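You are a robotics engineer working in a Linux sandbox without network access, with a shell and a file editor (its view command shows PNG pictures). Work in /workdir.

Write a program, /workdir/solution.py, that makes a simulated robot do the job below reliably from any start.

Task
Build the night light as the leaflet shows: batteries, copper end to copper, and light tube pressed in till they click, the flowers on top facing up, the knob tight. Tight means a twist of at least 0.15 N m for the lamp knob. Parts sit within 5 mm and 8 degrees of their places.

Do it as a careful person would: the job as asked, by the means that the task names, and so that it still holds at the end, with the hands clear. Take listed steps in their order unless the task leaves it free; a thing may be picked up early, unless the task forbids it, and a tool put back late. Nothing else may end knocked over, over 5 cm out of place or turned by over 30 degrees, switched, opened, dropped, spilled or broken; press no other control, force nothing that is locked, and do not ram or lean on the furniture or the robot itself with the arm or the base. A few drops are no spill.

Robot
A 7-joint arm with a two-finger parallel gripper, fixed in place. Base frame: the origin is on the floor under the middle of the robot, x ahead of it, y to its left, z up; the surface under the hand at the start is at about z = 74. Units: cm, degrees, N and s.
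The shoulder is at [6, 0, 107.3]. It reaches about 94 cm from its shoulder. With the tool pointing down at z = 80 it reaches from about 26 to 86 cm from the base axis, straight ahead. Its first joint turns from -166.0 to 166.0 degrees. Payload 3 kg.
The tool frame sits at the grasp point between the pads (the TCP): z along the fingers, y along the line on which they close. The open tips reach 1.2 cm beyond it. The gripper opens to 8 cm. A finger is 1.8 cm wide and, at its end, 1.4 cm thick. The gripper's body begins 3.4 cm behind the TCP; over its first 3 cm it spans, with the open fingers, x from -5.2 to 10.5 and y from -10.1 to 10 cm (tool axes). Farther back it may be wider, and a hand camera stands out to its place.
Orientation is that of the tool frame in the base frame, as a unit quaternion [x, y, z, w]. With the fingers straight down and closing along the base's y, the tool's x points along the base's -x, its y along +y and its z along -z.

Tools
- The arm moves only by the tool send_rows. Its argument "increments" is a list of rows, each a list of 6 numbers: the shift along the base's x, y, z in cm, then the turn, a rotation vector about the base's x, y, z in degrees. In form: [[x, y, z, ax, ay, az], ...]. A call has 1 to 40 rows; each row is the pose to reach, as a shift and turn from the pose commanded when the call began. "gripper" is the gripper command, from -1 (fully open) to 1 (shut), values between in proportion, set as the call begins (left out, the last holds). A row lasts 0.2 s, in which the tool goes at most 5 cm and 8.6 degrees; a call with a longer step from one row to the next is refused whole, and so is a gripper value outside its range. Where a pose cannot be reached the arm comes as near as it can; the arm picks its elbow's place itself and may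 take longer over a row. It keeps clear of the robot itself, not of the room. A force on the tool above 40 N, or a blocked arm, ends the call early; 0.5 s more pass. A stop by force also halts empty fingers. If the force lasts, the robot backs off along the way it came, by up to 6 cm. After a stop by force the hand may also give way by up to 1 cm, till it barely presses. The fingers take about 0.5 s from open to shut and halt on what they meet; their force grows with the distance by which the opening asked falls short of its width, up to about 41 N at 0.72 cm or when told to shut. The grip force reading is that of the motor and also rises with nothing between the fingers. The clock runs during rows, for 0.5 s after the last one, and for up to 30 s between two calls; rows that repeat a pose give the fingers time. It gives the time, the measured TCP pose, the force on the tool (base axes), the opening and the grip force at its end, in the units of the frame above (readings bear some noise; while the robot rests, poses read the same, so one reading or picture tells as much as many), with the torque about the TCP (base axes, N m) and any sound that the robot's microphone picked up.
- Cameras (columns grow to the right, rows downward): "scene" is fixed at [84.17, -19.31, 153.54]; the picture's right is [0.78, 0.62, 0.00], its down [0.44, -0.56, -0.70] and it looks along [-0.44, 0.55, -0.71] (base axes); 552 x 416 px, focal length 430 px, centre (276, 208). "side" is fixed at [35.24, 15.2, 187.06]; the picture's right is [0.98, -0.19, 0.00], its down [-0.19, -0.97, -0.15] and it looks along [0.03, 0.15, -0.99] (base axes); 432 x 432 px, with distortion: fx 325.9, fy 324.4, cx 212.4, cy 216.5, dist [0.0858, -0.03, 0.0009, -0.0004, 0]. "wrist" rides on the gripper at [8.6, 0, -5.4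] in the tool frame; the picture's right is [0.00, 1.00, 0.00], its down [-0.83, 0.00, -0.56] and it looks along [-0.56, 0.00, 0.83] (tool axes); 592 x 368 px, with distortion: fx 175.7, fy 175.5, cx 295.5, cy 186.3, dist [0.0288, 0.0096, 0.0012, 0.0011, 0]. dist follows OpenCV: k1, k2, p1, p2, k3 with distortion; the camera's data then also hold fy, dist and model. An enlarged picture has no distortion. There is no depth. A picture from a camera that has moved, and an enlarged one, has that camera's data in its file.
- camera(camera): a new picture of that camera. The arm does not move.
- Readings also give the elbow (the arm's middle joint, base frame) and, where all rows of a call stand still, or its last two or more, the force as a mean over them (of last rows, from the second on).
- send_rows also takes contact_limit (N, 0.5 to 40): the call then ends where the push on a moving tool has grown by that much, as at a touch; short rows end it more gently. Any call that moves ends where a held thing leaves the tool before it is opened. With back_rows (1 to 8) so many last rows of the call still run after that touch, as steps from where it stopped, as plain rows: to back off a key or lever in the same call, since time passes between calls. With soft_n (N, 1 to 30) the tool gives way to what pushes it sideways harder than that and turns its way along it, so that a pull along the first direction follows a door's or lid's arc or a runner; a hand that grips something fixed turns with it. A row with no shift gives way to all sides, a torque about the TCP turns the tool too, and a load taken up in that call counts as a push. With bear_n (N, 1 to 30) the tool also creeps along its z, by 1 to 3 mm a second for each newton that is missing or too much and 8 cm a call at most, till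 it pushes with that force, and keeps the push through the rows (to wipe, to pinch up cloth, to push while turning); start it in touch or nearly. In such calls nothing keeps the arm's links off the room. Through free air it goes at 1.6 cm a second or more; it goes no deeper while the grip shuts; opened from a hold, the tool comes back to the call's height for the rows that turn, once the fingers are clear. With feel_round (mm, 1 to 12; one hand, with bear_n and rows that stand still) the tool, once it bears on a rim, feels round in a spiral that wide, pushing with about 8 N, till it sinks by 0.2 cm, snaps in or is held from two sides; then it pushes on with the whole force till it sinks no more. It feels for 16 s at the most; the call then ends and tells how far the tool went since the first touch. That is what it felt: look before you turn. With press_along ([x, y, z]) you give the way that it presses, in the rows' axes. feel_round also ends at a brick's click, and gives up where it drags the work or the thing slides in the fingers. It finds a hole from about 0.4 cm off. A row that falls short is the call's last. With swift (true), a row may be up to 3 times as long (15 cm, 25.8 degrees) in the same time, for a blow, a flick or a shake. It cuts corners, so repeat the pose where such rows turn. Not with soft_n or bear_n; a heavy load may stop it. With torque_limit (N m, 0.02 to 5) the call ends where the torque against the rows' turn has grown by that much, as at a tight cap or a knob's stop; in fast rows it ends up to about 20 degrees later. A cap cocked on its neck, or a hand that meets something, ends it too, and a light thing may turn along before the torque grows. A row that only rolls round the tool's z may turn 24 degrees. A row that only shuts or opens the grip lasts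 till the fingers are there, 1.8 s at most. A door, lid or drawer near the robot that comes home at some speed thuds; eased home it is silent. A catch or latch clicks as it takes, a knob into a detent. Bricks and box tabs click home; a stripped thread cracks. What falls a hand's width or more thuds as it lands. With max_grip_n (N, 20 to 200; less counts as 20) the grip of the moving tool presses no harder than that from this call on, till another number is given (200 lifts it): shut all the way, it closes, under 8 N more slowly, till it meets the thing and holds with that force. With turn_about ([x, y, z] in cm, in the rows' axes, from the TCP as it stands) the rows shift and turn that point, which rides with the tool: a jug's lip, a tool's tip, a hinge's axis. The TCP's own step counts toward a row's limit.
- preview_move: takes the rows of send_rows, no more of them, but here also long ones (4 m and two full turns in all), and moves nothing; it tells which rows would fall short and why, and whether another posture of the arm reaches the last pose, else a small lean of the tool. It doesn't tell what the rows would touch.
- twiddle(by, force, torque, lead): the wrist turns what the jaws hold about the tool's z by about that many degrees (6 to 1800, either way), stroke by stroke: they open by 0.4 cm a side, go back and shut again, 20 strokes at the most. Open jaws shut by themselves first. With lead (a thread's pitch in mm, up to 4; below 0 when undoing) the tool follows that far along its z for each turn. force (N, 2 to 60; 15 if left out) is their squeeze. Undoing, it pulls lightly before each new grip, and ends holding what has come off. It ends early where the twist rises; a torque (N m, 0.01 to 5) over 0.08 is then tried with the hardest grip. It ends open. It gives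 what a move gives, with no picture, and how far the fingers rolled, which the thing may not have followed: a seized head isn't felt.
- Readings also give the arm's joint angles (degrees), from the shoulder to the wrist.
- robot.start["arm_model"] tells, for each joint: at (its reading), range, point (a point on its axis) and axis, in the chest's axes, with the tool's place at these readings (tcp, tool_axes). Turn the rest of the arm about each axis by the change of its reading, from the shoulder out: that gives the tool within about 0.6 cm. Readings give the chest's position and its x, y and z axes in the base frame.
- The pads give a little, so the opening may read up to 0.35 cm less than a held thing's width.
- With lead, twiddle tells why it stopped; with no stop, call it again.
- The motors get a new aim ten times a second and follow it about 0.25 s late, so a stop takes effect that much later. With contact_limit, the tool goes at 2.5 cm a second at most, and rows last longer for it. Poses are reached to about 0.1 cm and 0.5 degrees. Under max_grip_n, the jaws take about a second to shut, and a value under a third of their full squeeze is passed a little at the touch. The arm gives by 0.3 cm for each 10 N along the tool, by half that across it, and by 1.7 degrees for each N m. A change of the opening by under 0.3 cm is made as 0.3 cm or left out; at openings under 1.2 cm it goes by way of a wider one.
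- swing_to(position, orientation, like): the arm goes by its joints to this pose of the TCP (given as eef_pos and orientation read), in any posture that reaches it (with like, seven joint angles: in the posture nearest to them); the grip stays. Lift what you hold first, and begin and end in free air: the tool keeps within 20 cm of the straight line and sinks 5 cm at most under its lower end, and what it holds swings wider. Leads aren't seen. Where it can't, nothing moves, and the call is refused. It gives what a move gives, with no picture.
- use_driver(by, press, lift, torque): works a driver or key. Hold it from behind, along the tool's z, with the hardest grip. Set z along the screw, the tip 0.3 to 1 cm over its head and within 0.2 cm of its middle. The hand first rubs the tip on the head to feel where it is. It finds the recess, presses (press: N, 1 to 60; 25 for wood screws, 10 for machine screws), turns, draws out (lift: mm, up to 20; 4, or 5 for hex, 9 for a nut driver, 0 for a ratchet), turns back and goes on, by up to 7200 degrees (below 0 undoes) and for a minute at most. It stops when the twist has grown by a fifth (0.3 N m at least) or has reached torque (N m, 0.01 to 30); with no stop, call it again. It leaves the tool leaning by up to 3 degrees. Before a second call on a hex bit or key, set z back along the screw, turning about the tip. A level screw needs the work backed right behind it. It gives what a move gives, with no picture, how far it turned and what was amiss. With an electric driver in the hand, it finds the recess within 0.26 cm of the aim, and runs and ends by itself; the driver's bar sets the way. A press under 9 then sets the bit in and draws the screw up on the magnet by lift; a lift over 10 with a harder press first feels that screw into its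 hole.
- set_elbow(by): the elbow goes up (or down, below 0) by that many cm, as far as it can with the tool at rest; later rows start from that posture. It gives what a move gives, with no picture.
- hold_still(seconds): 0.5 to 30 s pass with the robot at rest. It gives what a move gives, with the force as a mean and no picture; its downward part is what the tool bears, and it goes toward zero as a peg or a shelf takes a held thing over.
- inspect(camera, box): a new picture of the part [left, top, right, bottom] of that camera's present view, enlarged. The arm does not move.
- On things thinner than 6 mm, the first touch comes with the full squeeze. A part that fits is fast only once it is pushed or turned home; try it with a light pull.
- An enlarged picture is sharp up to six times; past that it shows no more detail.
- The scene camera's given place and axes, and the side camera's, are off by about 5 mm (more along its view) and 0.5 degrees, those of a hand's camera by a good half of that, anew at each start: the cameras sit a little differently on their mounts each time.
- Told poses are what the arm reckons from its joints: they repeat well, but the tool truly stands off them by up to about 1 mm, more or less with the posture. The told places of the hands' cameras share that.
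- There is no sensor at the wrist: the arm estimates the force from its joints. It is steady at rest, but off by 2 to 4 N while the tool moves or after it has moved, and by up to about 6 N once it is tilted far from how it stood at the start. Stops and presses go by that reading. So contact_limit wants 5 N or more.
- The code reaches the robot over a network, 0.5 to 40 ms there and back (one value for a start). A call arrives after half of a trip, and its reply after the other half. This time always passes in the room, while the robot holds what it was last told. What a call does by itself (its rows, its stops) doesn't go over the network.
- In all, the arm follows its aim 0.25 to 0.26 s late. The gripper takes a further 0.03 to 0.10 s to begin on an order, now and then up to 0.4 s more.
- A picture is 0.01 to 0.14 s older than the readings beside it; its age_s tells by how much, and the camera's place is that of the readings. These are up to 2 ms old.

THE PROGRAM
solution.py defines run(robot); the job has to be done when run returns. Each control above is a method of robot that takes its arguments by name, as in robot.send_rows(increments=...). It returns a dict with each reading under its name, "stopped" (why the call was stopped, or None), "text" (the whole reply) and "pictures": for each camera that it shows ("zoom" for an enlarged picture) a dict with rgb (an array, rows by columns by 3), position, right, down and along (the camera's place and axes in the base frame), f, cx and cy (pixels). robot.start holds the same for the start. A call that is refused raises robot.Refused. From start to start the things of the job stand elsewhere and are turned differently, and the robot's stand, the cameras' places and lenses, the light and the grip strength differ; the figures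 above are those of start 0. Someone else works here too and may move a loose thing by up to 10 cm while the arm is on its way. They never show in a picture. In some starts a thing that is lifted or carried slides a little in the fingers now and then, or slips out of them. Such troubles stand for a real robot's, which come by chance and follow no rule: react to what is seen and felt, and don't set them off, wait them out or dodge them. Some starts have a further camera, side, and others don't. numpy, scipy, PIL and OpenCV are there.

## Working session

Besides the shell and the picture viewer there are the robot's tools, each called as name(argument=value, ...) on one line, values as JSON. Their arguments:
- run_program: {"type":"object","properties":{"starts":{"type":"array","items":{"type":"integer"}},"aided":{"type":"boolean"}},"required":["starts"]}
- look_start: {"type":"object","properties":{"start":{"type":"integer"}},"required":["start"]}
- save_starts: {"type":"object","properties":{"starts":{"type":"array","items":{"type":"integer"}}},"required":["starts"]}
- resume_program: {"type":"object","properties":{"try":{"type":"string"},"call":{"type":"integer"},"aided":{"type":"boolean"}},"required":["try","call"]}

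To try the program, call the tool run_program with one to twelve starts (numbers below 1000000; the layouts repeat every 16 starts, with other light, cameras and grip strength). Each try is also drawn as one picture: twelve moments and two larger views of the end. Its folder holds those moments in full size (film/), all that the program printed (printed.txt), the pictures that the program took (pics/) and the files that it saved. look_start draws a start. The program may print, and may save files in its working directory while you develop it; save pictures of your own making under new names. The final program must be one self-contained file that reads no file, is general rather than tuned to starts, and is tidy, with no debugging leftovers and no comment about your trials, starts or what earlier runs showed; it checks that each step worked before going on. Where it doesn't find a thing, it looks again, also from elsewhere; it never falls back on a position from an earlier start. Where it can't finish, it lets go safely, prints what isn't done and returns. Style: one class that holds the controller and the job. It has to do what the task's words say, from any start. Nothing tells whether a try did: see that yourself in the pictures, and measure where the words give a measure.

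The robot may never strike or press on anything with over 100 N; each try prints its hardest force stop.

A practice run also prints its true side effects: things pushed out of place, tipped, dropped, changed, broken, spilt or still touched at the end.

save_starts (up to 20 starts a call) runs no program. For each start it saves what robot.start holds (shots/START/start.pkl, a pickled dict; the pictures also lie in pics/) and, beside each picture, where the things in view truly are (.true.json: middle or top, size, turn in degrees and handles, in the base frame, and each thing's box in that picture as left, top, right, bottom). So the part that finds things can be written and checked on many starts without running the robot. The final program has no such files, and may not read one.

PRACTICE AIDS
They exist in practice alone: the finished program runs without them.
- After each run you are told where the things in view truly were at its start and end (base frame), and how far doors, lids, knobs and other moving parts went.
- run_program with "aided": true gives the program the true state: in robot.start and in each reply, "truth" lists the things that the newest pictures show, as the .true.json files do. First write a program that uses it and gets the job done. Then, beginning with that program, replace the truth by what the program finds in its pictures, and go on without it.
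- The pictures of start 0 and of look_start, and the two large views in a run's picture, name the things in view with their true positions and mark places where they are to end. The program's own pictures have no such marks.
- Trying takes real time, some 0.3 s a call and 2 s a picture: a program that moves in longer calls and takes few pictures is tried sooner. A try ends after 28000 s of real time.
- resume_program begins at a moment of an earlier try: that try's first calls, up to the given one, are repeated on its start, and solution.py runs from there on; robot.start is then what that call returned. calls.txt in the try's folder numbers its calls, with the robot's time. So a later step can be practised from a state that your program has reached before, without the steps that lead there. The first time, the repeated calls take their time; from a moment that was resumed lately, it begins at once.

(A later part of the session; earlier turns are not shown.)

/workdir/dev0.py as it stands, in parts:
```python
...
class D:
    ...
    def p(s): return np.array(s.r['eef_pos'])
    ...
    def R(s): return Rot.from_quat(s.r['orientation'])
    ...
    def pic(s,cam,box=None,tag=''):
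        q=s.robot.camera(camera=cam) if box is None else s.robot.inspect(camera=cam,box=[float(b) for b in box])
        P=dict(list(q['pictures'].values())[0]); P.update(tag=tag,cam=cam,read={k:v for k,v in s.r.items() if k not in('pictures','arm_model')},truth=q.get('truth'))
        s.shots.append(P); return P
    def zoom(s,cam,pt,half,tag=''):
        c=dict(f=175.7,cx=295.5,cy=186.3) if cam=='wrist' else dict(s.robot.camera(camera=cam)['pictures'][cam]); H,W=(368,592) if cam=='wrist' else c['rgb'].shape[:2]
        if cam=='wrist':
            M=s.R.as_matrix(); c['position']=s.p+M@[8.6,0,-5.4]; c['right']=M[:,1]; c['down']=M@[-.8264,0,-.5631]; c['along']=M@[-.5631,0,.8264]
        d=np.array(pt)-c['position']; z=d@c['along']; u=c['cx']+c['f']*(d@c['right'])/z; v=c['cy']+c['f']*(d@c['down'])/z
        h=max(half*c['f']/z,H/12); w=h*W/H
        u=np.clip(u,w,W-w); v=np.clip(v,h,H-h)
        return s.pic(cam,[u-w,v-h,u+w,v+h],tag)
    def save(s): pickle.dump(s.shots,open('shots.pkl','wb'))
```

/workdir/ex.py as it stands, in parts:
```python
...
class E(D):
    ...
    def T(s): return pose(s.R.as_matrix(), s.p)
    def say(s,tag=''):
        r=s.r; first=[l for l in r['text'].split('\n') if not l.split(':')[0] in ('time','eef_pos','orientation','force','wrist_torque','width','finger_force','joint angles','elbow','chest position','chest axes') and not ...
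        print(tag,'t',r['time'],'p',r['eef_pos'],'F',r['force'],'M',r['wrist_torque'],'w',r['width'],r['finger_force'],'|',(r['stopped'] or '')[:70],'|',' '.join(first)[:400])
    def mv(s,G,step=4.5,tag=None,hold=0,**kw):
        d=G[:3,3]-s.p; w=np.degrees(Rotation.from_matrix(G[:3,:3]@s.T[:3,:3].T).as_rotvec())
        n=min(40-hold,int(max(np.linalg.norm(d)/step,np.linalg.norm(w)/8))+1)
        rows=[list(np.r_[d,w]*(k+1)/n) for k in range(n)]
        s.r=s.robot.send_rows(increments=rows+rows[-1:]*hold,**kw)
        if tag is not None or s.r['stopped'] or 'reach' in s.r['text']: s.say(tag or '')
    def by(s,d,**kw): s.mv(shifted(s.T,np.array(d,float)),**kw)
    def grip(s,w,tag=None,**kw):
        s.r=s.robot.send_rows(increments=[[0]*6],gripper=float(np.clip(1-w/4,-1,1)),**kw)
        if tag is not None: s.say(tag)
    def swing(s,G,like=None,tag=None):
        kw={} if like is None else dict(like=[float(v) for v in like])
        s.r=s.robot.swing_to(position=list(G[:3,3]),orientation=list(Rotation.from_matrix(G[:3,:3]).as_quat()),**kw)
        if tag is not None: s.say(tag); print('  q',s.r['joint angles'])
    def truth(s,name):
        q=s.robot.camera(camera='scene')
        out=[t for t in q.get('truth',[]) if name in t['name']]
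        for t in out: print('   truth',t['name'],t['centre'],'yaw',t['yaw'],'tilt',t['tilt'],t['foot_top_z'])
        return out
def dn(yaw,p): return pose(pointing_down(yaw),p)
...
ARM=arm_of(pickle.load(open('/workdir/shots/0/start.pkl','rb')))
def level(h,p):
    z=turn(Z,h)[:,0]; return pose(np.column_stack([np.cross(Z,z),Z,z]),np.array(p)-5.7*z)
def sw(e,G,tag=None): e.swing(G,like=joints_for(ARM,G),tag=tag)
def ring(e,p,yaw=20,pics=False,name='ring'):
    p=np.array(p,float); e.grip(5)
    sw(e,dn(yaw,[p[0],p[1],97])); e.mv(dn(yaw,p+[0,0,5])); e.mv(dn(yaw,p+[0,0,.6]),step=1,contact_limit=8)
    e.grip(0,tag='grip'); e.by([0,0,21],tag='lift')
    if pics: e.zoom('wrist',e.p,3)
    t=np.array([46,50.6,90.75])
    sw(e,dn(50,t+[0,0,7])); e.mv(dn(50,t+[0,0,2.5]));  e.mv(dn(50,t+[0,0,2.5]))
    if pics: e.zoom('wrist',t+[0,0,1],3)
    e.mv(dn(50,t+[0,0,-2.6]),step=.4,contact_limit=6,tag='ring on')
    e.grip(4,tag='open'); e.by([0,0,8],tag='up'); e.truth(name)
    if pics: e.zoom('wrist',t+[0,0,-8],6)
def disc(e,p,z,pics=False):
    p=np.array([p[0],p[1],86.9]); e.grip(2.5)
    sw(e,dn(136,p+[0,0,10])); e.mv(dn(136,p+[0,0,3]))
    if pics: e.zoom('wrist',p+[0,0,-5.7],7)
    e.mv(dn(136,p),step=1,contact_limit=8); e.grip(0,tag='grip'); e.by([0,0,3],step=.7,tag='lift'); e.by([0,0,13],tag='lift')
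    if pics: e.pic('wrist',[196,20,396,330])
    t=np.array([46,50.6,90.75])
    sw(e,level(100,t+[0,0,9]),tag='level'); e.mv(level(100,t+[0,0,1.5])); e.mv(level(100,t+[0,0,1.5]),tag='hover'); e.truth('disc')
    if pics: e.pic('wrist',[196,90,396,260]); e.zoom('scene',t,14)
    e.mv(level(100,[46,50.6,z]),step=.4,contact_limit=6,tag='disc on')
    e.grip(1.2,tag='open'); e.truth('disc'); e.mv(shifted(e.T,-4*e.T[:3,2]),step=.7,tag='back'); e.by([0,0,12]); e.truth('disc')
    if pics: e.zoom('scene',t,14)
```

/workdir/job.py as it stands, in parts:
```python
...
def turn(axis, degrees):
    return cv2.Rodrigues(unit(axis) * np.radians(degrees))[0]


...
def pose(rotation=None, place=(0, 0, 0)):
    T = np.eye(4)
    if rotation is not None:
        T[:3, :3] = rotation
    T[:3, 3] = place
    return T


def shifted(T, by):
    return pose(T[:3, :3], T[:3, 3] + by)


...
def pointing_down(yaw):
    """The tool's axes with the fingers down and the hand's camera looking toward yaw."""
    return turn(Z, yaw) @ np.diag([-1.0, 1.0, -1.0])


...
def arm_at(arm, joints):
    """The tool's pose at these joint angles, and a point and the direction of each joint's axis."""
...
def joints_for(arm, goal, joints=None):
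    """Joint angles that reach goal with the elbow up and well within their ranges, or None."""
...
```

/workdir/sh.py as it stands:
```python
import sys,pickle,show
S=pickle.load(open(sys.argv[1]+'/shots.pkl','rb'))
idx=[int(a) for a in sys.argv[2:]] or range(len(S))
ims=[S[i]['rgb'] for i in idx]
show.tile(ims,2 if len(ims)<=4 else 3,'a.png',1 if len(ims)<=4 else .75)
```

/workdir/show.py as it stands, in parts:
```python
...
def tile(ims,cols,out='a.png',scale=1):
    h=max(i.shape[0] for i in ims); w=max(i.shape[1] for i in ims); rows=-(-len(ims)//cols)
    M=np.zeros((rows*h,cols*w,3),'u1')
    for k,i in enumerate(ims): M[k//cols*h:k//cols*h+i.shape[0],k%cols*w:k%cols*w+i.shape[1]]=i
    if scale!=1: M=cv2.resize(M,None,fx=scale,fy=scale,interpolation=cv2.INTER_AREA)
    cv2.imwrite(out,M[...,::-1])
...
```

resume_program(try="013_start0", call=106, aided=true)

```text
start 0: the program ran to its end; ended at 170 s after 43 calls; force stops 0; side effects: none; picture: runs/014_start0/film.png
truly, at the start (base frame, cm): lamp foot middle [46.0, 50.6, 76.7], turned -118.0 degrees; battery cover middle [27.0, 64.3, 76.7], turned 143.0 degrees; red ring middle [55.2, 15.3, 75.7], turned 160.0 degrees; mirror disc middle [64.7, 10.0, 81.2], turned -44.0 degrees; orange ring middle [59.4, 42.2, 74.9], turned 59.0 degrees; mirror disc middle [68.6, 14.1, 81.2], turned -44.0 degrees; yellow ring middle [60.2, 7.7, 75.4], turned 100.0 degrees; mirror disc middle [72.5, 18.1, 81.2], turned -44.0 degrees; green ring middle [62.7, 31.6, 75.7], turned 0.0 degrees; mirror disc middle [76.4, 22.1, 81.2], turned -44.0 degrees; blue ring middle [57.6, 20.6, 75.7], turned 24.0 degrees; violet flower disc middle [80.3, 26.2, 81.2], turned -44.0 degrees; fibre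 washer middle [10.5, 64.2, 75.9], turned -49.0 degrees; lamp battery middle [3.9, 63.1, 75.5], turned -20.0 degrees; lamp battery middle [7.4, 69.3, 75.5], turned -89.0 degrees; light tube middle [18.6, 57.3, 81.3], turned -49.0 degrees
truly, at the end (base frame, cm): lamp foot middle [46.0, 50.6, 76.7], turned -118.0 degrees; battery cover middle [46.0, 50.6, 77.5], turned 122.0 degrees; red ring middle [46.0, 50.6, 80.7], turned -89.0 degrees; mirror disc middle [46.0, 50.7, 81.7], turned -170.0 degrees; orange ring middle [59.4, 42.2, 74.9], turned 59.0 degrees; mirror disc middle [68.6, 14.1, 81.2], turned -44.0 degrees; yellow ring middle [60.2, 7.7, 75.4], turned 100.0 degrees; mirror disc middle [72.5, 18.1, 81.2], turned -44.0 degrees; green ring middle [62.7, 31.6, 75.7], turned 0.0 degrees; mirror disc middle [76.4, 22.1, 81.2], turned -44.0 degrees; blue ring middle [57.6, 20.6, 75.7], turned 24.0 degrees; violet flower disc middle [80.3, 26.2, 81.2], turned -44.0 degrees; lamp battery middle [44.4, 47.7, 76.6], turned -118.0 degrees; lamp battery middle [47.6, 53.5, 76.6], turned -118.0 degrees; light tube middle [46.0, 50.6, 84.6], turned -69.0 degrees; lamp leaflet middle [63.6, 70.8, 87.3], turned -40.0 degrees
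force: [-1.25, -1.22, 0.46]
lift t 134.2 p [55.19, 15.29, 97.26] F [0.1, -0.1, -0.2] M [-0.08, -0.05, -0.13] w 2.71 41.3 |  | 
ring on t 142.7 p [45.98, 50.63, 88.12] F [-0.5, 0.1, 0.2] M [-0.04, -0.04, -0.05] w 2.65 38.5 |  | 
open t 143.6 p [45.98, 50.63, 88.12] F [-0.6, 0.2, 0.0] M [-0.05, -0.06, -0.05] w 3.95 0.1 |  | mean force: [-0.66, 0.03, 0.12]
up t 144.6 p [46.01, 50.62, 96.15] F [-0.8, 0.1, -1.0] M [-0.05, -0.05, -0.15] w 3.95 0.1 |  | 
   truth red ring [46.0, 50.6, 80.7] yaw -89.0 tilt 0 [79.8, 81.6]
grip t 153.2 p [64.74, 10.04, 86.86] F [-0.3, -0.3, 0.8] M [-0.02, -0.07, -0.05] w 0.06 41.5 |  | mean force: [-0.37, -0.23, 0.73]
lift t 154.7 p [64.72, 10.03, 89.86] F [-1.2, -1.5, -0.2] M [0.05, -0.1, -0.14] w 0.06 41.0 |  | 
lift t 155.8 p [64.68, 10.01, 102.86] F [-1.5, -0.8, 0.2] M [0.06, -0.16, -0.14] w 0.06 41.1 |  | 
level t 160.2 p [47.0, 45.03, 99.74] F [-2.1, -2.3, 2.1] M [-0.18, 0.06, -0.3] w 0.06 40.4 |  | 
  q [26.7, 19.4, 4.3, 126.6, 106.5, 77.6, -58.0]
hover t 161.9 p [47.05, 44.91, 92.24] F [-1.1, -0.5, 1.4] M [-0.2, 0.07, -0.24] w 0.06 41.3 |  | 
   truth mirror disc [46.0, 50.5, 92.2] yaw -173.0 tilt 0 [92.1, 92.3]
   truth mirror disc [68.6, 14.1, 81.2] yaw -44.0 tilt 90 [75.0, 87.4]
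   truth mirror disc [72.5, 18.1, 81.2] yaw -44.0 tilt 90 [75.0, 87.4]
   truth mirror disc [76.4, 22.1, 81.2] yaw -44.0 tilt 90 [75.0, 87.4]
   truth violet flower disc [80.3, 26.2, 81.2] yaw -44.0 tilt 90 [75.0, 87.4]
disc on t 166.1 p [47.0, 45.01, 85.64] F [-1.8, -0.2, 2.9] M [-0.29, 0.06, -0.37] w 0.06 40.7 |  | 
open t 167.3 p [47.0, 45.01, 85.63] F [-2.0, -0.4, 2.9] M [-0.29, 0.06, -0.35] w 1.18 0.4 |  | mean force: [-1.98, -0.34, 2.93]
   truth mirror disc [46.0, 50.6, 83.4] yaw -171.0 tilt 21 [81.1, 85.7]
   truth mirror disc [68.6, 14.1, 81.2] yaw -44.0 tilt 90 [75.0, 87.4]
   truth mirror disc [72.5, 18.1, 81.2] yaw -44.0 tilt 90 [75.0, 87.4]
   truth mirror disc [76.4, 22.1, 81.2] yaw -44.0 tilt 90 [75.0, 87.4]
   truth violet flower disc [80.3, 26.2, 81.2] yaw -44.0 tilt 90 [75.0, 87.4]
back t 169.1 p [47.65, 41.0, 85.61] F [-2.4, -0.9, 1.6] M [0.0, 0.13, -0.51] w 1.18 0.0 |  | 
   truth mirror disc [46.0, 50.7, 81.7] yaw -170.0 tilt 0 [81.6, 81.7]
   truth mirror disc [68.6, 14.1, 81.2] yaw -44.0 tilt 90 [75.0, 87.4]
   truth mirror disc [72.5, 18.1, 81.2] yaw -44.0 tilt 90 [75.0, 87.4]
   truth mirror disc [76.4, 22.1, 81.2] yaw -44.0 tilt 90 [75.0, 87.4]
   truth violet flower disc [80.3, 26.2, 81.2] yaw -44.0 tilt 90 [75.0, 87.4]
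```

```bash
cd /workdir && python3 - <<'EOF'
import pickle,show
S=pickle.load(open('runs/014_start0/shots.pkl','rb'))
print([s['rgb'].shape for s in S]); print([t for t in S[-1]['truth'] if 'leaflet' in t['name']])
show.tile([s['rgb'] for s in S],3,'a.png',.85)
EOF
tail -3 runs/014_start0/calls.txt
```

```text
[(373, 592, 3), (373, 592, 3), (373, 592, 3), (373, 592, 3), (373, 592, 3), (373, 592, 3), (416, 552, 3), (416, 552, 3)]
[]
147 170.3 s camera
148 170.3 s camera
149 170.4 s inspect
```

View /workdir/a.png

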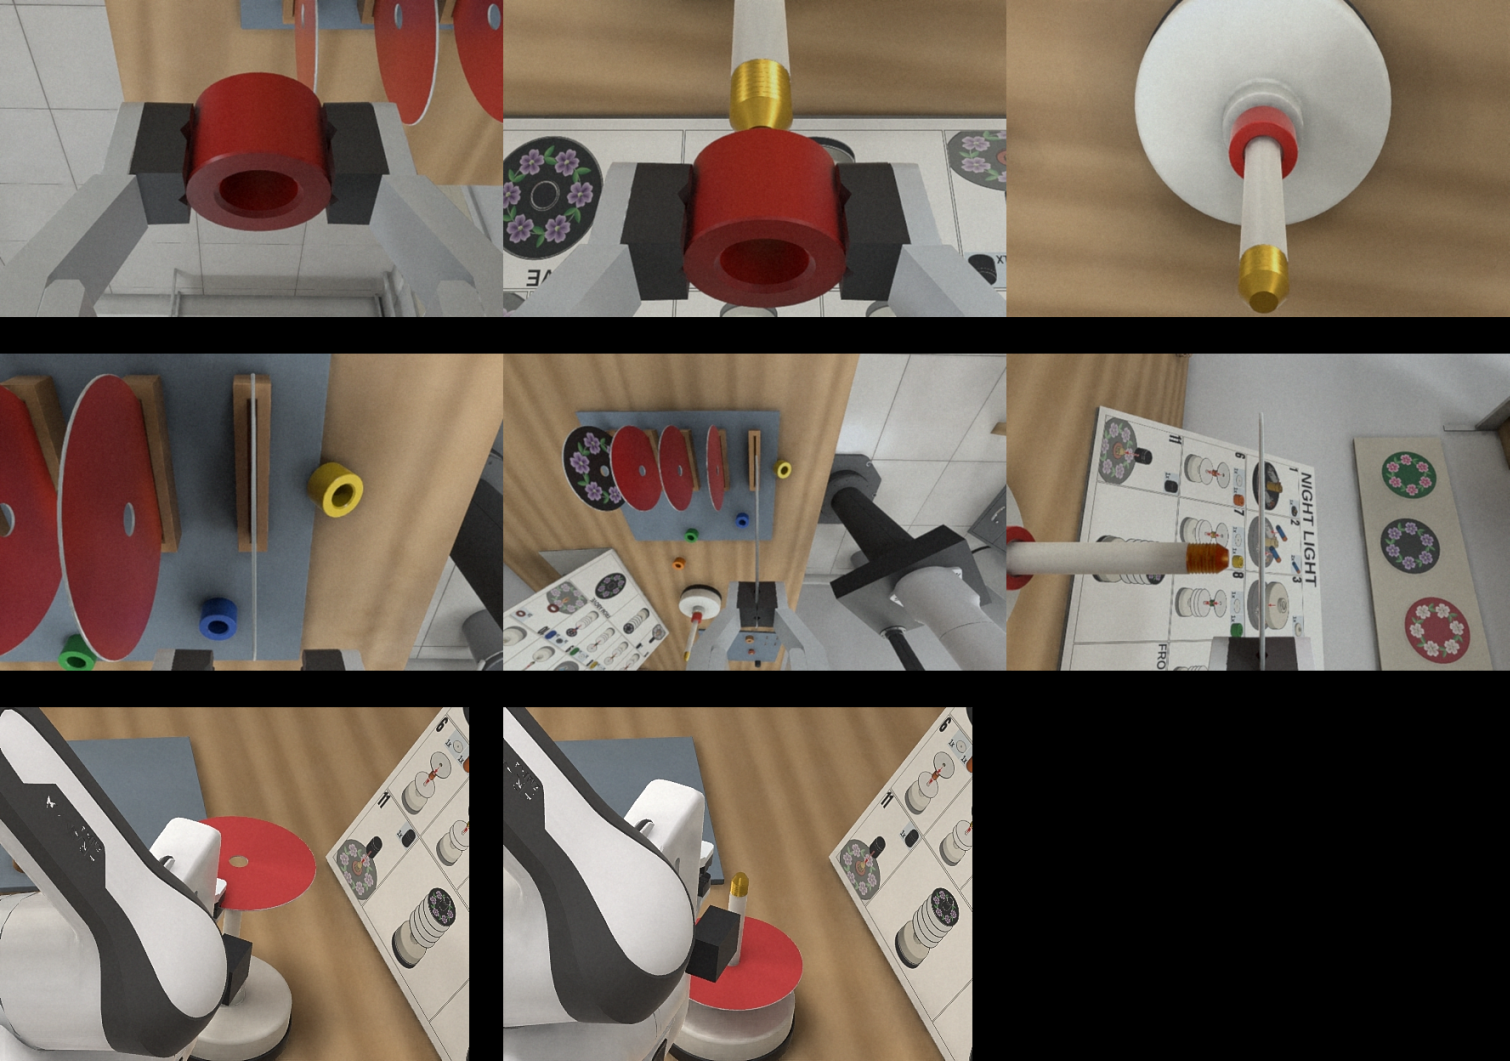

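```bash
cd /workdir
python3 - <<'EOF'
s=open('ex.py').read()
s=s.replace("""    sw(e,dn(yaw,[p[0],p[1],97])); e.mv(dn(yaw,p+[0,0,5])); e.mv(dn(yaw,p+[0,0,.6]),step=1,contact_limit=8)
    e.grip(0,tag='grip'); e.by([0,0,21],tag='lift')""","""    R=turn(turn(Z,yaw)[:,1],-tilt)@pointing_down(yaw); G=pose(R,p-.6*R[:,2])
    sw(e,shifted(G,[0,0,21])); e.mv(shifted(G,-5*R[:,2])); e.mv(G,step=1,contact_limit=8)
    e.grip(0); e.by([0,0,21],tag='lift')""").replace("def ring(e,p,yaw=20,","def ring(e,p,yaw=20,tilt=0,z=-2.6,").replace("t+[0,0,-2.6]),step=.4","t+[0,0,z]),step=.4")
s=s.replace("e.grip(4,tag='open'); e.by([0,0,8],tag='up')","e.grip(4); e.by([0,0,8])")
s=s.replace("def disc(e,p,z,pics=False):\n    p=np.array([p[0],p[1],86.9])","def disc(e,p,z,pics=False,deep=1.5):\n    p=np.array([p[0],p[1],88.4-deep])").replace("def level(h,p):","def level(h,p,deep=1.5):").replace("np.array(p)-5.7*z","np.array(p)-(7.2-deep)*z")
i=s.index("    e.mv(dn(136,p),step=1")
s=s[:i]+'''    e.mv(dn(136,p),step=1,contact_limit=8); e.grip(0); e.by([0,0,3],step=.7); e.by([0,0,13],tag='lift')
    t=np.array([46,50.6,90.75])
    sw(e,level(100,t+[0,0,9],deep)); e.mv(level(100,t+[0,0,1.5],deep)); e.mv(level(100,t+[0,0,1.5],deep),tag='hover')
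    if pics: e.pic('wrist',[246,80,346,142]); e.pic('wrist',[246,242,346,304])
    e.mv(level(100,[46,50.6,z],deep),step=.4,contact_limit=6,tag='disc on')
    e.grip(1.2,tag='open'); e.mv(shifted(e.T,-4*e.T[:3,2]),step=.7); e.by([0,0,12])
    print([t['centre'] for t in e.robot.camera(camera='scene')['truth'] if 'disc' in t['name'] and t['tilt']<80])
'''
open('ex.py','w').write(s)
EOF
cat > solution.py <<'EOF'
import sys; sys.path.insert(0,'/workdir')
from ex import *
def run(robot):
    e=E(robot)
    ring(e,(59.4,42.2,74.9),yaw=46,name='orange')
    disc(e,(68.6,14.1),85.6,pics=True)
    ring(e,(60.2,7.7,75.4),yaw=46,tilt=24,name='yellow')
    disc(e,(72.5,18.1),86.4,pics=True,deep=2.0)
    ring(e,(62.7,31.6,75.7),yaw=46,name='green')
    disc(e,(76.4,22.1),88.3,pics=True,deep=2.4)
    ring(e,(57.6,20.6,75.7),yaw=46,z=-1.5,name='blue')
    e.save()
EOF
```

```text
(no output)
```

resume_program(try="014_start0", call=149, aided=true)

```text
start 0: the program ran to its end; ended at 323 s after 106 calls; force stops 0; side effects: none; picture: runs/015_start0/film.png
truly, at the start (base frame, cm): lamp foot middle [46.0, 50.6, 76.7], turned -118.0 degrees; battery cover middle [27.0, 64.3, 76.7], turned 143.0 degrees; red ring middle [55.2, 15.3, 75.7], turned 160.0 degrees; mirror disc middle [64.7, 10.0, 81.2], turned -44.0 degrees; orange ring middle [59.4, 42.2, 74.9], turned 59.0 degrees; mirror disc middle [68.6, 14.1, 81.2], turned -44.0 degrees; yellow ring middle [60.2, 7.7, 75.4], turned 100.0 degrees; mirror disc middle [72.5, 18.1, 81.2], turned -44.0 degrees; green ring middle [62.7, 31.6, 75.7], turned 0.0 degrees; mirror disc middle [76.4, 22.1, 81.2], turned -44.0 degrees; blue ring middle [57.6, 20.6, 75.7], turned 24.0 degrees; violet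 flower disc middle [80.3, 26.2, 81.2], turned -44.0 degrees; fibre washer middle [10.5, 64.2, 75.9], turned -49.0 degrees; lamp battery middle [3.9, 63.1, 75.5], turned -20.0 degrees; lamp battery middle [7.4, 69.3, 75.5], turned -89.0 degrees; light tube middle [18.6, 57.3, 81.3], turned -49.0 degrees
truly, at the end (base frame, cm): lamp foot middle [46.0, 50.6, 76.7], turned -118.0 degrees; battery cover middle [46.0, 50.6, 77.5], turned 122.0 degrees; red ring middle [46.0, 50.6, 80.7], turned -106.0 degrees; mirror disc middle [46.0, 50.6, 81.6], turned -170.0 degrees; orange ring middle [46.0, 50.6, 82.6], turned 64.0 degrees; mirror disc middle [46.0, 50.6, 83.5], turned -173.0 degrees; yellow ring middle [46.0, 50.6, 84.5], turned 102.0 degrees; mirror disc middle [46.0, 50.6, 85.4], turned -172.0 degrees; green ring middle [46.0, 50.6, 86.4], turned 4.0 degrees; mirror disc middle [46.0, 50.6, 87.4], turned -174.0 degrees; blue ring middle [46.0, 50.6, 88.3], turned 5.0 degrees; violet flower disc middle [80.3, 26.2, 81.2], turned -44.0 degrees; fibre washer middle [10.5, 64.2, 75.9], turned -49.0 degrees; light tube middle [46.0, 50.6, 84.6], turned -69.0 degrees; lamp knob middle [0.2, 70.5, 75.8], turned 109.0 degrees; lamp leaflet middle [63.6, 70.8, 87.3], turned -40.0 degrees
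[59.42, 42.17, 96.41] F [-1.0, -1.7, -0.2] M [0.14, -0.11, 0.07] w 2.71 40.9 |  | 
ring on t 189.1 p [46.0, 50.57, 88.12] F [-1.0, -1.0, 0.4] M [0.24, -0.09, 0.05] w 2.71 41.2 |  | 
   truth orange ring [46.0, 50.6, 82.6] yaw 64.0 tilt 0 [81.7, 83.5]
lift t 202.2 p [68.57, 14.08, 102.8] F [-1.2, -1.4, -0.4] M [0.17, -0.1, -0.14] w 0.06 41.0 |  | 
hover t 208.3 p [47.07, 44.96, 92.23] F [-2.1, -1.8, 3.0] M [-0.33, -0.03, -0.41] w 0.06 41.0 |  | 
disc on t 212.4 p [46.98, 45.02, 85.65] F [0.6, -1.2, 3.1] M [-0.27, 0.1, -0.51] w 0.06 40.4 |  | 
open t 213.3 p [46.94, 45.05, 85.62] F [-2.1, -2.2, 2.8] M [-0.27, 0.08, -0.46] w 1.18 0.1 |  | mean force: [-1.27, -1.7, 2.85]
[[46.0, 50.6, 81.6], [46.0, 50.6, 83.6]]
lift t 226.8 p [59.96, 7.43, 96.97] F [-0.3, -1.3, 1.0] M [0.22, 0.0, -0.15] w 2.73 41.3 |  | 
ring on t 234.1 p [45.98, 50.58, 88.1] F [-0.6, -0.7, 1.0] M [0.07, -0.02, 0.01] w 2.73 41.2 |  | 
   truth yellow ring [46.0, 50.6, 84.5] yaw 102.0 tilt 0 [83.6, 85.4]
lift t 247.1 p [72.39, 18.08, 102.36] F [-0.4, -0.4, -0.3] M [0.04, -0.03, -0.13] w 0.08 41.0 |  | 
hover t 253.0 p [46.95, 45.46, 92.23] F [-2.3, -0.8, 2.6] M [-0.3, 0.05, -0.44] w 0.08 41.3 |  | 
disc on t 256.6 p [46.86, 45.5, 86.4] F [-1.4, -3.0, 2.8] M [-0.32, 0.06, -0.31] w 0.08 41.0 |  | 
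open t 257.6 p [46.84, 45.51, 86.43] F [-0.9, -3.3, 2.7] M [-0.22, 0.04, -0.34] w 1.2 0.1 |  | mean force: [-1.12, -3.12, 2.85]
[[46.0, 50.6, 81.6], [46.0, 50.6, 83.5], [46.0, 50.6, 85.5]]
lift t 271.9 p [62.69, 31.51, 97.3] F [-0.8, -0.6, 0.4] M [-0.02, -0.03, -0.17] w 2.69 41.0 |  | 
ring on t 278.1 p [46.0, 50.59, 88.24] F [-0.6, -0.1, 0.9] M [-0.08, -0.1, 0.04] w 2.69 40.4 |  | 
   truth green ring [46.0, 50.6, 86.4] yaw 4.0 tilt 0 [85.5, 87.3]
lift t 291.1 p [76.39, 22.12, 102.04] F [-1.4, -1.3, 0.2] M [0.07, -0.1, -0.14] w 0.08 40.8 |  | 
hover t 297.2 p [46.8, 45.86, 92.19] F [-1.3, -1.2, 3.5] M [-0.42, 0.09, -0.32] w 0.08 41.0 |  | 
disc on t 299.9 p [46.85, 45.89, 88.35] F [-0.9, -1.2, 2.4] M [-0.32, 0.05, -0.32] w 0.08 40.7 |  | 
open t 300.9 p [46.85, 45.89, 88.35] F [-0.8, -1.3, 2.6] M [-0.32, 0.05, -0.31] w 1.2 0.1 |  | mean force: [-0.8, -1.36, 2.48]
[[46.0, 50.6, 81.6], [46.0, 50.6, 83.5], [46.0, 50.6, 85.4], [46.0, 50.6, 87.4]]
lift t 315.1 p [57.55, 20.65, 97.26] F [0.5, -1.4, -0.2] M [0.08, 0.04, -0.19] w 2.69 39.9 |  | 
ring on t 321.1 p [46.03, 50.63, 89.21] F [-0.3, 0.0, 0.2] M [-0.08, -0.02, -0.16] w 2.69 39.8 |  | 
   truth blue ring [46.0, 50.6, 88.3] yaw 5.0 tilt 0 [87.4, 89.2]
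```

```bash
cd /workdir && python3 sh.py runs/015_start0 0 2 4 1 3 5; tail -1 runs/015_start0/calls.txt
cat > solution.py <<'EOF'
import sys; sys.path.insert(0,'/workdir')
from ex import *
def run(robot):
    e=E(robot)
    disc(e,(80.3,26.2),90.05,deep=2.0)
    w=np.array([10.5,64.2,75.9]); t=np.array([46,50.6,90.75])
    e.grip(5)
    sw(e,dn(80,w+[0,0,21])); e.mv(dn(80,w+[0,0,5])); e.zoom('wrist',w,3); e.mv(dn(80,w+[0,0,.85]),step=1,contact_limit=8)
    e.grip(0,tag='grip',max_grip_n=20); e.by([0,0,21],tag='lift'); e.zoom('wrist',e.p,3)
    sw(e,dn(50,t+[0,0,7])); e.mv(dn(50,t+[0,0,2.5]));  e.mv(dn(50,t+[0,0,2.5])); e.truth('washer')
    e.mv(dn(50,[46,50.6,90.7]),step=.3,contact_limit=6,tag='washer on'); e.zoom('wrist',t,3)
    e.grip(4); e.by([0,0,5]); e.truth('washer'); e.zoom('wrist',t,3); e.by([0,0,3])
    k=np.array([.2,70.5,75.8]); e.grip(5)
    sw(e,dn(90,k+[0,0,21])); e.mv(dn(90,k+[0,0,5])); e.zoom('wrist',k,3); e.mv(dn(90,k+[0,0,.7]),step=1,contact_limit=8)
    e.grip(0,tag='grip',max_grip_n=200); e.by([0,0,21],tag='lift'); e.zoom('wrist',e.p,3)
    sw(e,dn(90,t+[0,0,7])); e.mv(dn(90,t+[0,0,2.5]));  e.mv(dn(90,t+[0,0,2.5])); e.truth('knob')
    e.mv(dn(90,[46,50.6,91.2]),step=.15,contact_limit=6,tag='knob on'); e.zoom('wrist',t,3); e.truth('knob')
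    e.save()
EOF
```

```text
255 322.8 s camera
```

View /workdir/a.png

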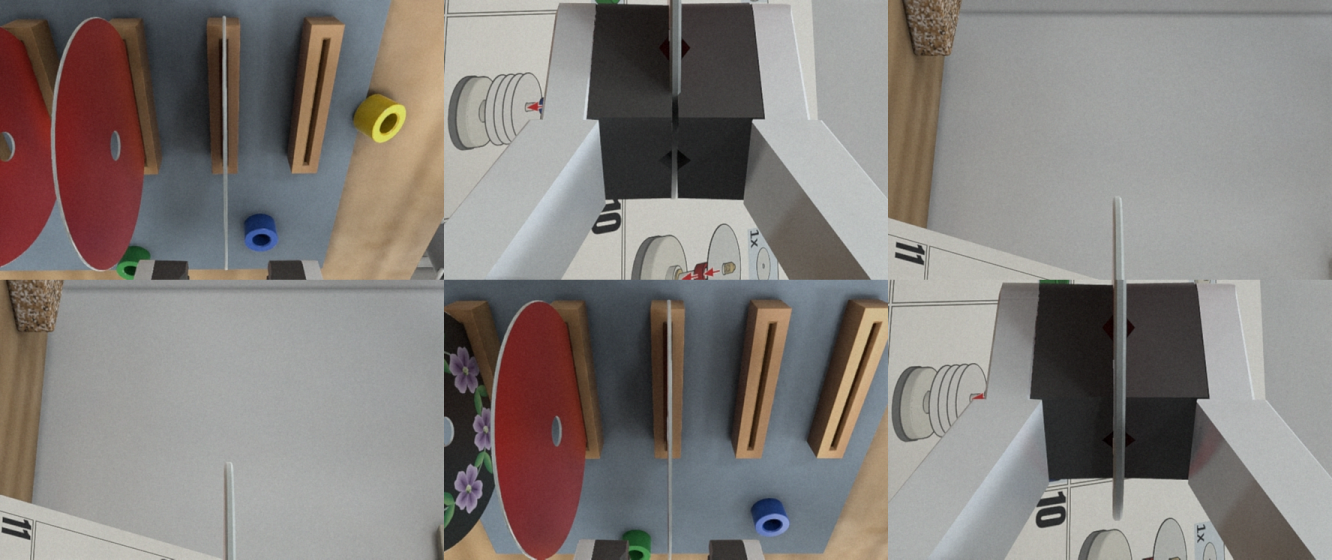

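resume_program(try="015_start0", call=255, aided=true)

```text
start 0: the program crashed; ended at 337 s after 8 calls; force stops 0; side effects: lamp disc4 is still touched; picture: runs/016_start0/film.png
truly, at the start (base frame, cm): lamp foot middle [46.0, 50.6, 76.7], turned -118.0 degrees; battery cover middle [27.0, 64.3, 76.7], turned 143.0 degrees; red ring middle [55.2, 15.3, 75.7], turned 160.0 degrees; mirror disc middle [64.7, 10.0, 81.2], turned -44.0 degrees; orange ring middle [59.4, 42.2, 74.9], turned 59.0 degrees; mirror disc middle [68.6, 14.1, 81.2], turned -44.0 degrees; yellow ring middle [60.2, 7.7, 75.4], turned 100.0 degrees; mirror disc middle [72.5, 18.1, 81.2], turned -44.0 degrees; green ring middle [62.7, 31.6, 75.7], turned 0.0 degrees; mirror disc middle [76.4, 22.1, 81.2], turned -44.0 degrees; blue ring middle [57.6, 20.6, 75.7], turned 24.0 degrees; violet flower disc middle [80.3, 26.2, 81.2], turned -44.0 degrees; fibre washer middle [10.5, 64.2, 75.9], turned -49.0 degrees; lamp battery middle [3.9, 63.1, 75.5], turned -20.0 degrees; lamp battery middle [7.4, 69.3, 75.5], turned -89.0 degrees; light tube middle [18.6, 57.3, 81.3], turned -49.0 degrees
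truly, at the end (base frame, cm): lamp foot middle [46.0, 50.6, 76.7], turned -118.0 degrees; battery cover middle [46.0, 50.6, 77.5], turned 122.0 degrees; mirror disc middle [46.0, 50.6, 81.6], turned -170.0 degrees; orange ring middle [46.0, 50.6, 82.6], turned 64.0 degrees; mirror disc middle [46.0, 50.6, 83.5], turned -173.0 degrees; yellow ring middle [46.0, 50.6, 84.5], turned 92.0 degrees; mirror disc middle [46.0, 50.6, 85.4], turned -173.0 degrees; green ring middle [46.0, 50.6, 86.4], turned 4.0 degrees; mirror disc middle [46.0, 50.6, 87.4], turned -173.0 degrees; blue ring middle [46.0, 50.6, 88.3], turned 28.0 degrees; violet flower disc middle [80.3, 26.1, 97.2], turned -44.0 degrees; fibre washer middle [10.5, 64.2, 75.9], turned -49.0 degrees; light tube middle [46.0, 50.6, 84.6], turned -69.0 degrees; lamp knob middle [0.2, 70.5, 75.8], turned 109.0 degrees; mirror disc board middle [68.9, 22.7, 75.4], turned -44.0 degrees
lift t 337.1 p [80.3, 26.18, 102.41] F [-0.9, -0.5, 0.2] M [0.09, -0.05, 0.0] w 0.08 40.6 |  | 
Traceback (most recent call last):
  File "solution.py", line 5, in run
    disc(e,(80.3,26.2),90.05,deep=2.0)
    ~~~~^^^^^^^^^^^^^^^^^^^^^^^^^^^^^^
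  File "/workdir/ex.py", line 54, in disc
    sw(e,level(100,t+[0,0,9],deep)); e.mv(level(100,t+[0,0,1.5],deep)); e.mv(level(100,t+[0,0,1.5],deep),tag='hover')
    ~~^^^^^^^^^^^^^^^^^^^^^^^^^^^^^
  File "/workdir/ex.py", line 35, in sw
    def sw(e,G,tag=None): e.swing(G,like=joints_for(ARM,G),tag=tag)
                          ~~~~~~~^^^^^^^^^^^^^^^^^^^^^^^^^^^^^^^^^^
  File "/workdir/ex.py", line 23, in swing
    s.r=s.robot.swing_to(position=list(G[:3,3]),orientation=list(Rotation.from_matrix(G[:3,:3]).as_quat()),**kw)
        ~~~~~~~~~~~~~~~~^^^^^^^^^^^^^^^^^^^^^^^^^^^^^^^^^^^^^^^^^^^^^^^^^^^^^^^^^^^^^^^^^^^^^^^^^^^^^^^^^^^^^^^^
Refused: it found no way there; nothing moved
```

```bash
cd /workdir; python3 - <<'EOF'
s=open('ex.py').read()
s=s.replace("def sw(e,G,tag=None): e.swing(G,like=joints_for(ARM,G),tag=tag)","""def sw(e,G,tag=None):
    q=joints_for(ARM,G)
    try: e.swing(G,like=q,tag=tag)
    except e.robot.Refused:
        m=(q+np.array(e.r['joint angles']))/2; print('split',e.r['joint angles'],q.round(),arm_at(ARM,m)[0][:3,3].round(1)); e.swing(arm_at(ARM,m)[0],like=m); e.swing(G,like=q,tag=tag)""")
open('ex.py','w').write(s)
EOF
```

```text
(no output)
```

resume_program(try="015_start0", call=255, aided=true)

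```text
start 0: the program ran to its end; ended at 386 s after 49 calls; force stops 0; side effects: lamp knob is still touched; picture: runs/017_start0/film.png
truly, at the start (base frame, cm): lamp foot middle [46.0, 50.6, 76.7], turned -118.0 degrees; battery cover middle [27.0, 64.3, 76.7], turned 143.0 degrees; red ring middle [55.2, 15.3, 75.7], turned 160.0 degrees; mirror disc middle [64.7, 10.0, 81.2], turned -44.0 degrees; orange ring middle [59.4, 42.2, 74.9], turned 59.0 degrees; mirror disc middle [68.6, 14.1, 81.2], turned -44.0 degrees; yellow ring middle [60.2, 7.7, 75.4], turned 100.0 degrees; mirror disc middle [72.5, 18.1, 81.2], turned -44.0 degrees; green ring middle [62.7, 31.6, 75.7], turned 0.0 degrees; mirror disc middle [76.4, 22.1, 81.2], turned -44.0 degrees; blue ring middle [57.6, 20.6, 75.7], turned 24.0 degrees; violet flower disc middle [80.3, 26.2, 81.2], turned -44.0 degrees; fibre washer middle [10.5, 64.2, 75.9], turned -49.0 degrees; lamp battery middle [3.9, 63.1, 75.5], turned -20.0 degrees; lamp battery middle [7.4, 69.3, 75.5], turned -89.0 degrees; light tube middle [18.6, 57.3, 81.3], turned -49.0 degrees
truly, at the end (base frame, cm): lamp foot middle [46.0, 50.6, 76.7], turned -118.0 degrees; battery cover middle [46.0, 50.6, 77.5], turned 122.0 degrees; mirror disc middle [46.0, 50.6, 81.6], turned -170.0 degrees; mirror disc middle [46.0, 50.6, 83.5], turned -173.0 degrees; mirror disc middle [46.0, 50.6, 85.4], turned -173.0 degrees; mirror disc middle [46.0, 50.6, 87.4], turned -173.0 degrees; blue ring middle [46.0, 50.6, 88.3], turned 28.0 degrees; violet flower disc middle [80.4, 26.5, 81.2], turned -44.0 degrees; fibre washer middle [46.0, 50.6, 89.3], turned -97.0 degrees; light tube middle [46.0, 50.6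, 84.6], turned -69.0 degrees; lamp knob middle [46.0, 50.6, 91.5], turned 115.0 degrees; lamp leaflet middle [63.6, 70.8, 87.3], turned -40.0 degrees; lamp board middle [14.6, 66.4, 75.1], turned -49.0 degrees; mirror disc board middle [68.9, 22.7, 75.4], turned -44.0 degrees
 t 335.6 p [80.27, 26.18, 89.3] F [0.1, -1.4, -1.1] M [0.05, 0.0, -0.07] w 0.0 31.2 | stopped in row 5: the held thing left the tool; the commanded pose is  | 
lift t 336.8 p [80.28, 26.13, 102.33] F [0.0, -1.0, -0.1] M [0.12, -0.03, -0.04] w 0.0 30.5 |  | 
hover t 341.8 p [46.83, 45.42, 92.23] F [-1.5, -0.9, 2.8] M [-0.2, 0.01, -0.29] w 0.0 30.5 |  | 
disc on t 343.5 p [46.87, 45.53, 90.11] F [-1.9, -1.8, 2.6] M [-0.25, 0.13, -0.37] w 0.0 31.3 |  | 
open t 344.5 p [46.87, 45.53, 90.11] F [-1.7, -1.7, 2.6] M [-0.25, 0.13, -0.35] w 1.2 0.1 |  | mean force: [-1.8, -1.79, 2.72]
[[46.0, 50.6, 81.6], [46.0, 50.6, 83.5], [46.0, 50.6, 85.4], [46.0, 50.6, 87.4], [68.9, 22.7, 75.4]]
grip t 356.8 p [10.53, 64.16, 76.75] F [0.6, 0.0, 0.5] M [-0.04, 0.09, -0.18] w 2.9 19.9 |  | mean force: [0.51, 0.03, 0.57]
lift t 358.3 p [10.46, 64.04, 97.75] F [-1.1, -1.1, -1.4] M [0.01, -0.13, -0.15] w 2.9 19.6 |  | 
   truth fibre washer [46.0, 50.6, 92.3] yaw -97.0 tilt 2 [92.2, 92.5]
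washer on t 364.7 p [45.97, 50.55, 90.69] F [0.1, -0.7, 0.6] M [0.05, 0.07, -0.04] w 2.81 20.3 |  | 
   truth fibre washer [46.0, 50.6, 89.3] yaw -97.0 tilt 0 [89.2, 89.4]
grip t 377.3 p [0.26, 70.47, 76.44] F [-0.4, -0.8, 1.0] M [0.05, -0.09, 0.01] w 2.71 41.3 |  | mean force: [-0.57, -0.82, 0.98]
lift t 378.9 p [0.28, 70.52, 97.45] F [-0.8, -1.6, -1.2] M [0.17, -0.01, -0.07] w 2.69 40.1 |  | 
   truth lamp knob [46.0, 50.7, 92.6] yaw 115.0 tilt 0 [91.5, 93.6]
knob on t 385.4 p [46.02, 50.56, 92.15] F [-0.8, -0.7, 1.6] M [-0.1, -0.03, -0.12] w 2.69 40.7 | stopped in row 11: the force on the tool changed by as much as was ask | 
   truth lamp knob [46.0, 50.6, 91.5] yaw 115.0 tilt 0 [90.5, 92.6]
```

```bash
cd /workdir; tail -1 runs/017_start0/calls.txt; cat > solution.py <<'EOF'
import sys; sys.path.insert(0,'/workdir')
from ex import *
def run(robot):
    e=E(robot); t=np.array([46,50.6,90.75])
    for k in range(6):
        e.r=robot.twiddle(by=400,force=15,torque=0.25,lead=1.5); e.say('tw'); 
        for u in robot.camera(camera='scene')['truth']:
            if any(n in u['name'] for n in ('knob','foot','tube')): print('    ',u['name'],u['centre'],u['yaw'],u['tilt'],{k:v for k,v in u.items() if k not in('name','centre','yaw','tilt','size','box','foot_top_z')})
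        if k in(0,3): e.zoom('wrist',t,3)
    e.save()
EOF
```

```text
304 385.5 s camera
```

resume_program(try="017_start0", call=304, aided=true)

```text
start 0: the program ran to its end; ended at 566 s after 14 calls; force stops 0; side effects: none; picture: runs/018_start0/film.png
truly, at the start (base frame, cm): lamp foot middle [46.0, 50.6, 76.7], turned -118.0 degrees; battery cover middle [27.0, 64.3, 76.7], turned 143.0 degrees; red ring middle [55.2, 15.3, 75.7], turned 160.0 degrees; mirror disc middle [64.7, 10.0, 81.2], turned -44.0 degrees; orange ring middle [59.4, 42.2, 74.9], turned 59.0 degrees; mirror disc middle [68.6, 14.1, 81.2], turned -44.0 degrees; yellow ring middle [60.2, 7.7, 75.4], turned 100.0 degrees; mirror disc middle [72.5, 18.1, 81.2], turned -44.0 degrees; green ring middle [62.7, 31.6, 75.7], turned 0.0 degrees; mirror disc middle [76.4, 22.1, 81.2], turned -44.0 degrees; blue ring middle [57.6, 20.6, 75.7], turned 24.0 degrees; violet flower disc middle [80.3, 26.2, 81.2], turned -44.0 degrees; fibre washer middle [10.5, 64.2, 75.9], turned -49.0 degrees; lamp battery middle [3.9, 63.1, 75.5], turned -20.0 degrees; lamp battery middle [7.4, 69.3, 75.5], turned -89.0 degrees; light tube middle [18.6, 57.3, 81.3], turned -49.0 degrees
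truly, at the end (base frame, cm): lamp foot middle [46.0, 50.6, 76.7], turned -118.0 degrees; battery cover middle [46.0, 50.6, 77.5], turned 122.0 degrees; mirror disc middle [46.0, 50.6, 81.7], turned -170.0 degrees; mirror disc middle [46.0, 50.6, 83.6], turned -173.0 degrees; mirror disc middle [46.0, 50.6, 85.5], turned -173.0 degrees; mirror disc middle [46.0, 50.6, 87.4], turned -173.0 degrees; blue ring middle [46.0, 50.6, 88.4], turned 28.0 degrees; violet flower disc middle [80.3, 26.2, 81.2], turned -44.0 degrees; fibre washer middle [46.0, 50.6, 89.4], turned -84.0 degrees; lamp knob middle [46.0, 50.6, 90.5], turned -120.0 degrees; lamp leaflet middle [63.6, 70.8, 87.3], turned -40.0 degrees; lamp board middle [14.6, 66.4, 75.1], turned -49.0 degrees; mirror disc board middle [68.9, 22.7, 75.4], turned -44.0 degrees
tw t 412.9 p [46.01, 50.62, 91.98] F [-0.3, -1.4, -0.7] M [0.16, 0.06, -0.11] w 4.24 0.0 |  | mean force: [-0.27, -1.25, -0.73] fingers rolled: 400.0 strokes: 4
     lamp foot [46.0, 50.6, 76.7] -118.0 0 {}
     light tube [46.0, 50.6, 84.6] -69.0 0 {}
     lamp knob [46.0, 50.6, 91.4] 69.0 0 {}
tw t 442.4 p [46.04, 50.58, 91.79] F [-0.4, -0.8, 0.3] M [0.12, 0.05, -0.19] w 4.24 0.2 |  | mean force: [-0.41, -0.58, 0.41] fingers rolled: 400.0 strokes: 4
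     lamp foot [46.0, 50.6, 76.7] -118.0 0 {}
     light tube [46.0, 50.6, 84.6] -69.0 0 {}
     lamp knob [46.0, 50.6, 91.2] 30.0 0 {}
tw t 471.7 p [46.02, 50.64, 91.68] F [0.3, -0.7, -0.4] M [0.06, 0.1, -0.08] w 4.24 0.1 |  | mean force: [0.31, -0.61, -0.31] fingers rolled: 400.0 strokes: 4
     lamp foot [46.0, 50.6, 76.7] -118.0 0 {}
     light tube [46.0, 50.6, 84.6] -69.0 0 {}
     lamp knob [46.0, 50.6, 91.0] -9.0 0 {}
tw t 500.1 p [46.06, 50.55, 91.54] F [-0.3, -1.4, 0.0] M [0.07, 0.02, -0.03] w 4.22 0.0 |  | mean force: [-0.24, -1.35, 0.16] fingers rolled: 400.0 strokes: 3
     lamp foot [46.0, 50.6, 76.7] -118.0 0 {}
     light tube [46.0, 50.6, 84.6] -69.0 0 {}
     lamp knob [46.0, 50.6, 90.9] -47.0 0 {}
tw t 537.5 p [46.05, 50.64, 91.33] F [0.0, -0.9, -0.5] M [0.07, 0.04, -0.15] w 4.2 0.0 |  | mean force: [-0.12, -1.03, -0.46] fingers rolled: 400.0 strokes: 4
     lamp foot [46.0, 50.6, 76.7] -118.0 0 {}
     light tube [46.0, 50.6, 84.6] -69.0 0 {}
     lamp knob [46.0, 50.6, 90.7] -84.0 0 {}
tw t 566.3 p [46.02, 50.64, 91.13] F [-0.7, -0.7, -0.3] M [0.0, 0.0, -0.09] w 4.28 0.1 |  | mean force: [-0.76, -0.74, -0.13] fingers rolled: 400.0 strokes: 4
     lamp foot [46.0, 50.6, 76.7] -118.0 0 {}
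     light tube [46.0, 50.6, 84.6] -69.0 0 {}
     lamp knob [46.0, 50.6, 90.5] -120.0 0 {}
```

```bash
cd /workdir; tail -1 runs/018_start0/calls.txt; cat > solution.py <<'EOF'
import sys; sys.path.insert(0,'/workdir')
from ex import *
def run(robot):
    e=E(robot); t=np.array([46,50.6,90.75])
    def tr():
        print('   ',[(u['name'],u['centre'],u['yaw']) for u in robot.camera(camera='scene')['truth'] if any(n in u['name'] for n in ('knob','foot','tube','cover'))])
    for k in range(3):
        e.r=robot.twiddle(by=400,force=15,torque=0.25,lead=1.5); e.say('tw'); tr()
        if k==0: print(e.r.keys())
        if e.r.get('fingers rolled',0)<380: break
    e.zoom('wrist',t,3)
    e.grip(0,tag='grip')
    for k in range(5):
        e.r=robot.send_rows(increments=[[0,0,0,0,0,-1],[0,0,0,0,0,-2],[0,0,0,0,0,-2],[0,0,0,0,0,-2]]); e.say('turn')
    tr(); e.grip(5); e.by([0,0,5]); tr(); e.zoom('wrist',t,6)
    e.save()
EOF
```

```text
318 566.3 s camera
```

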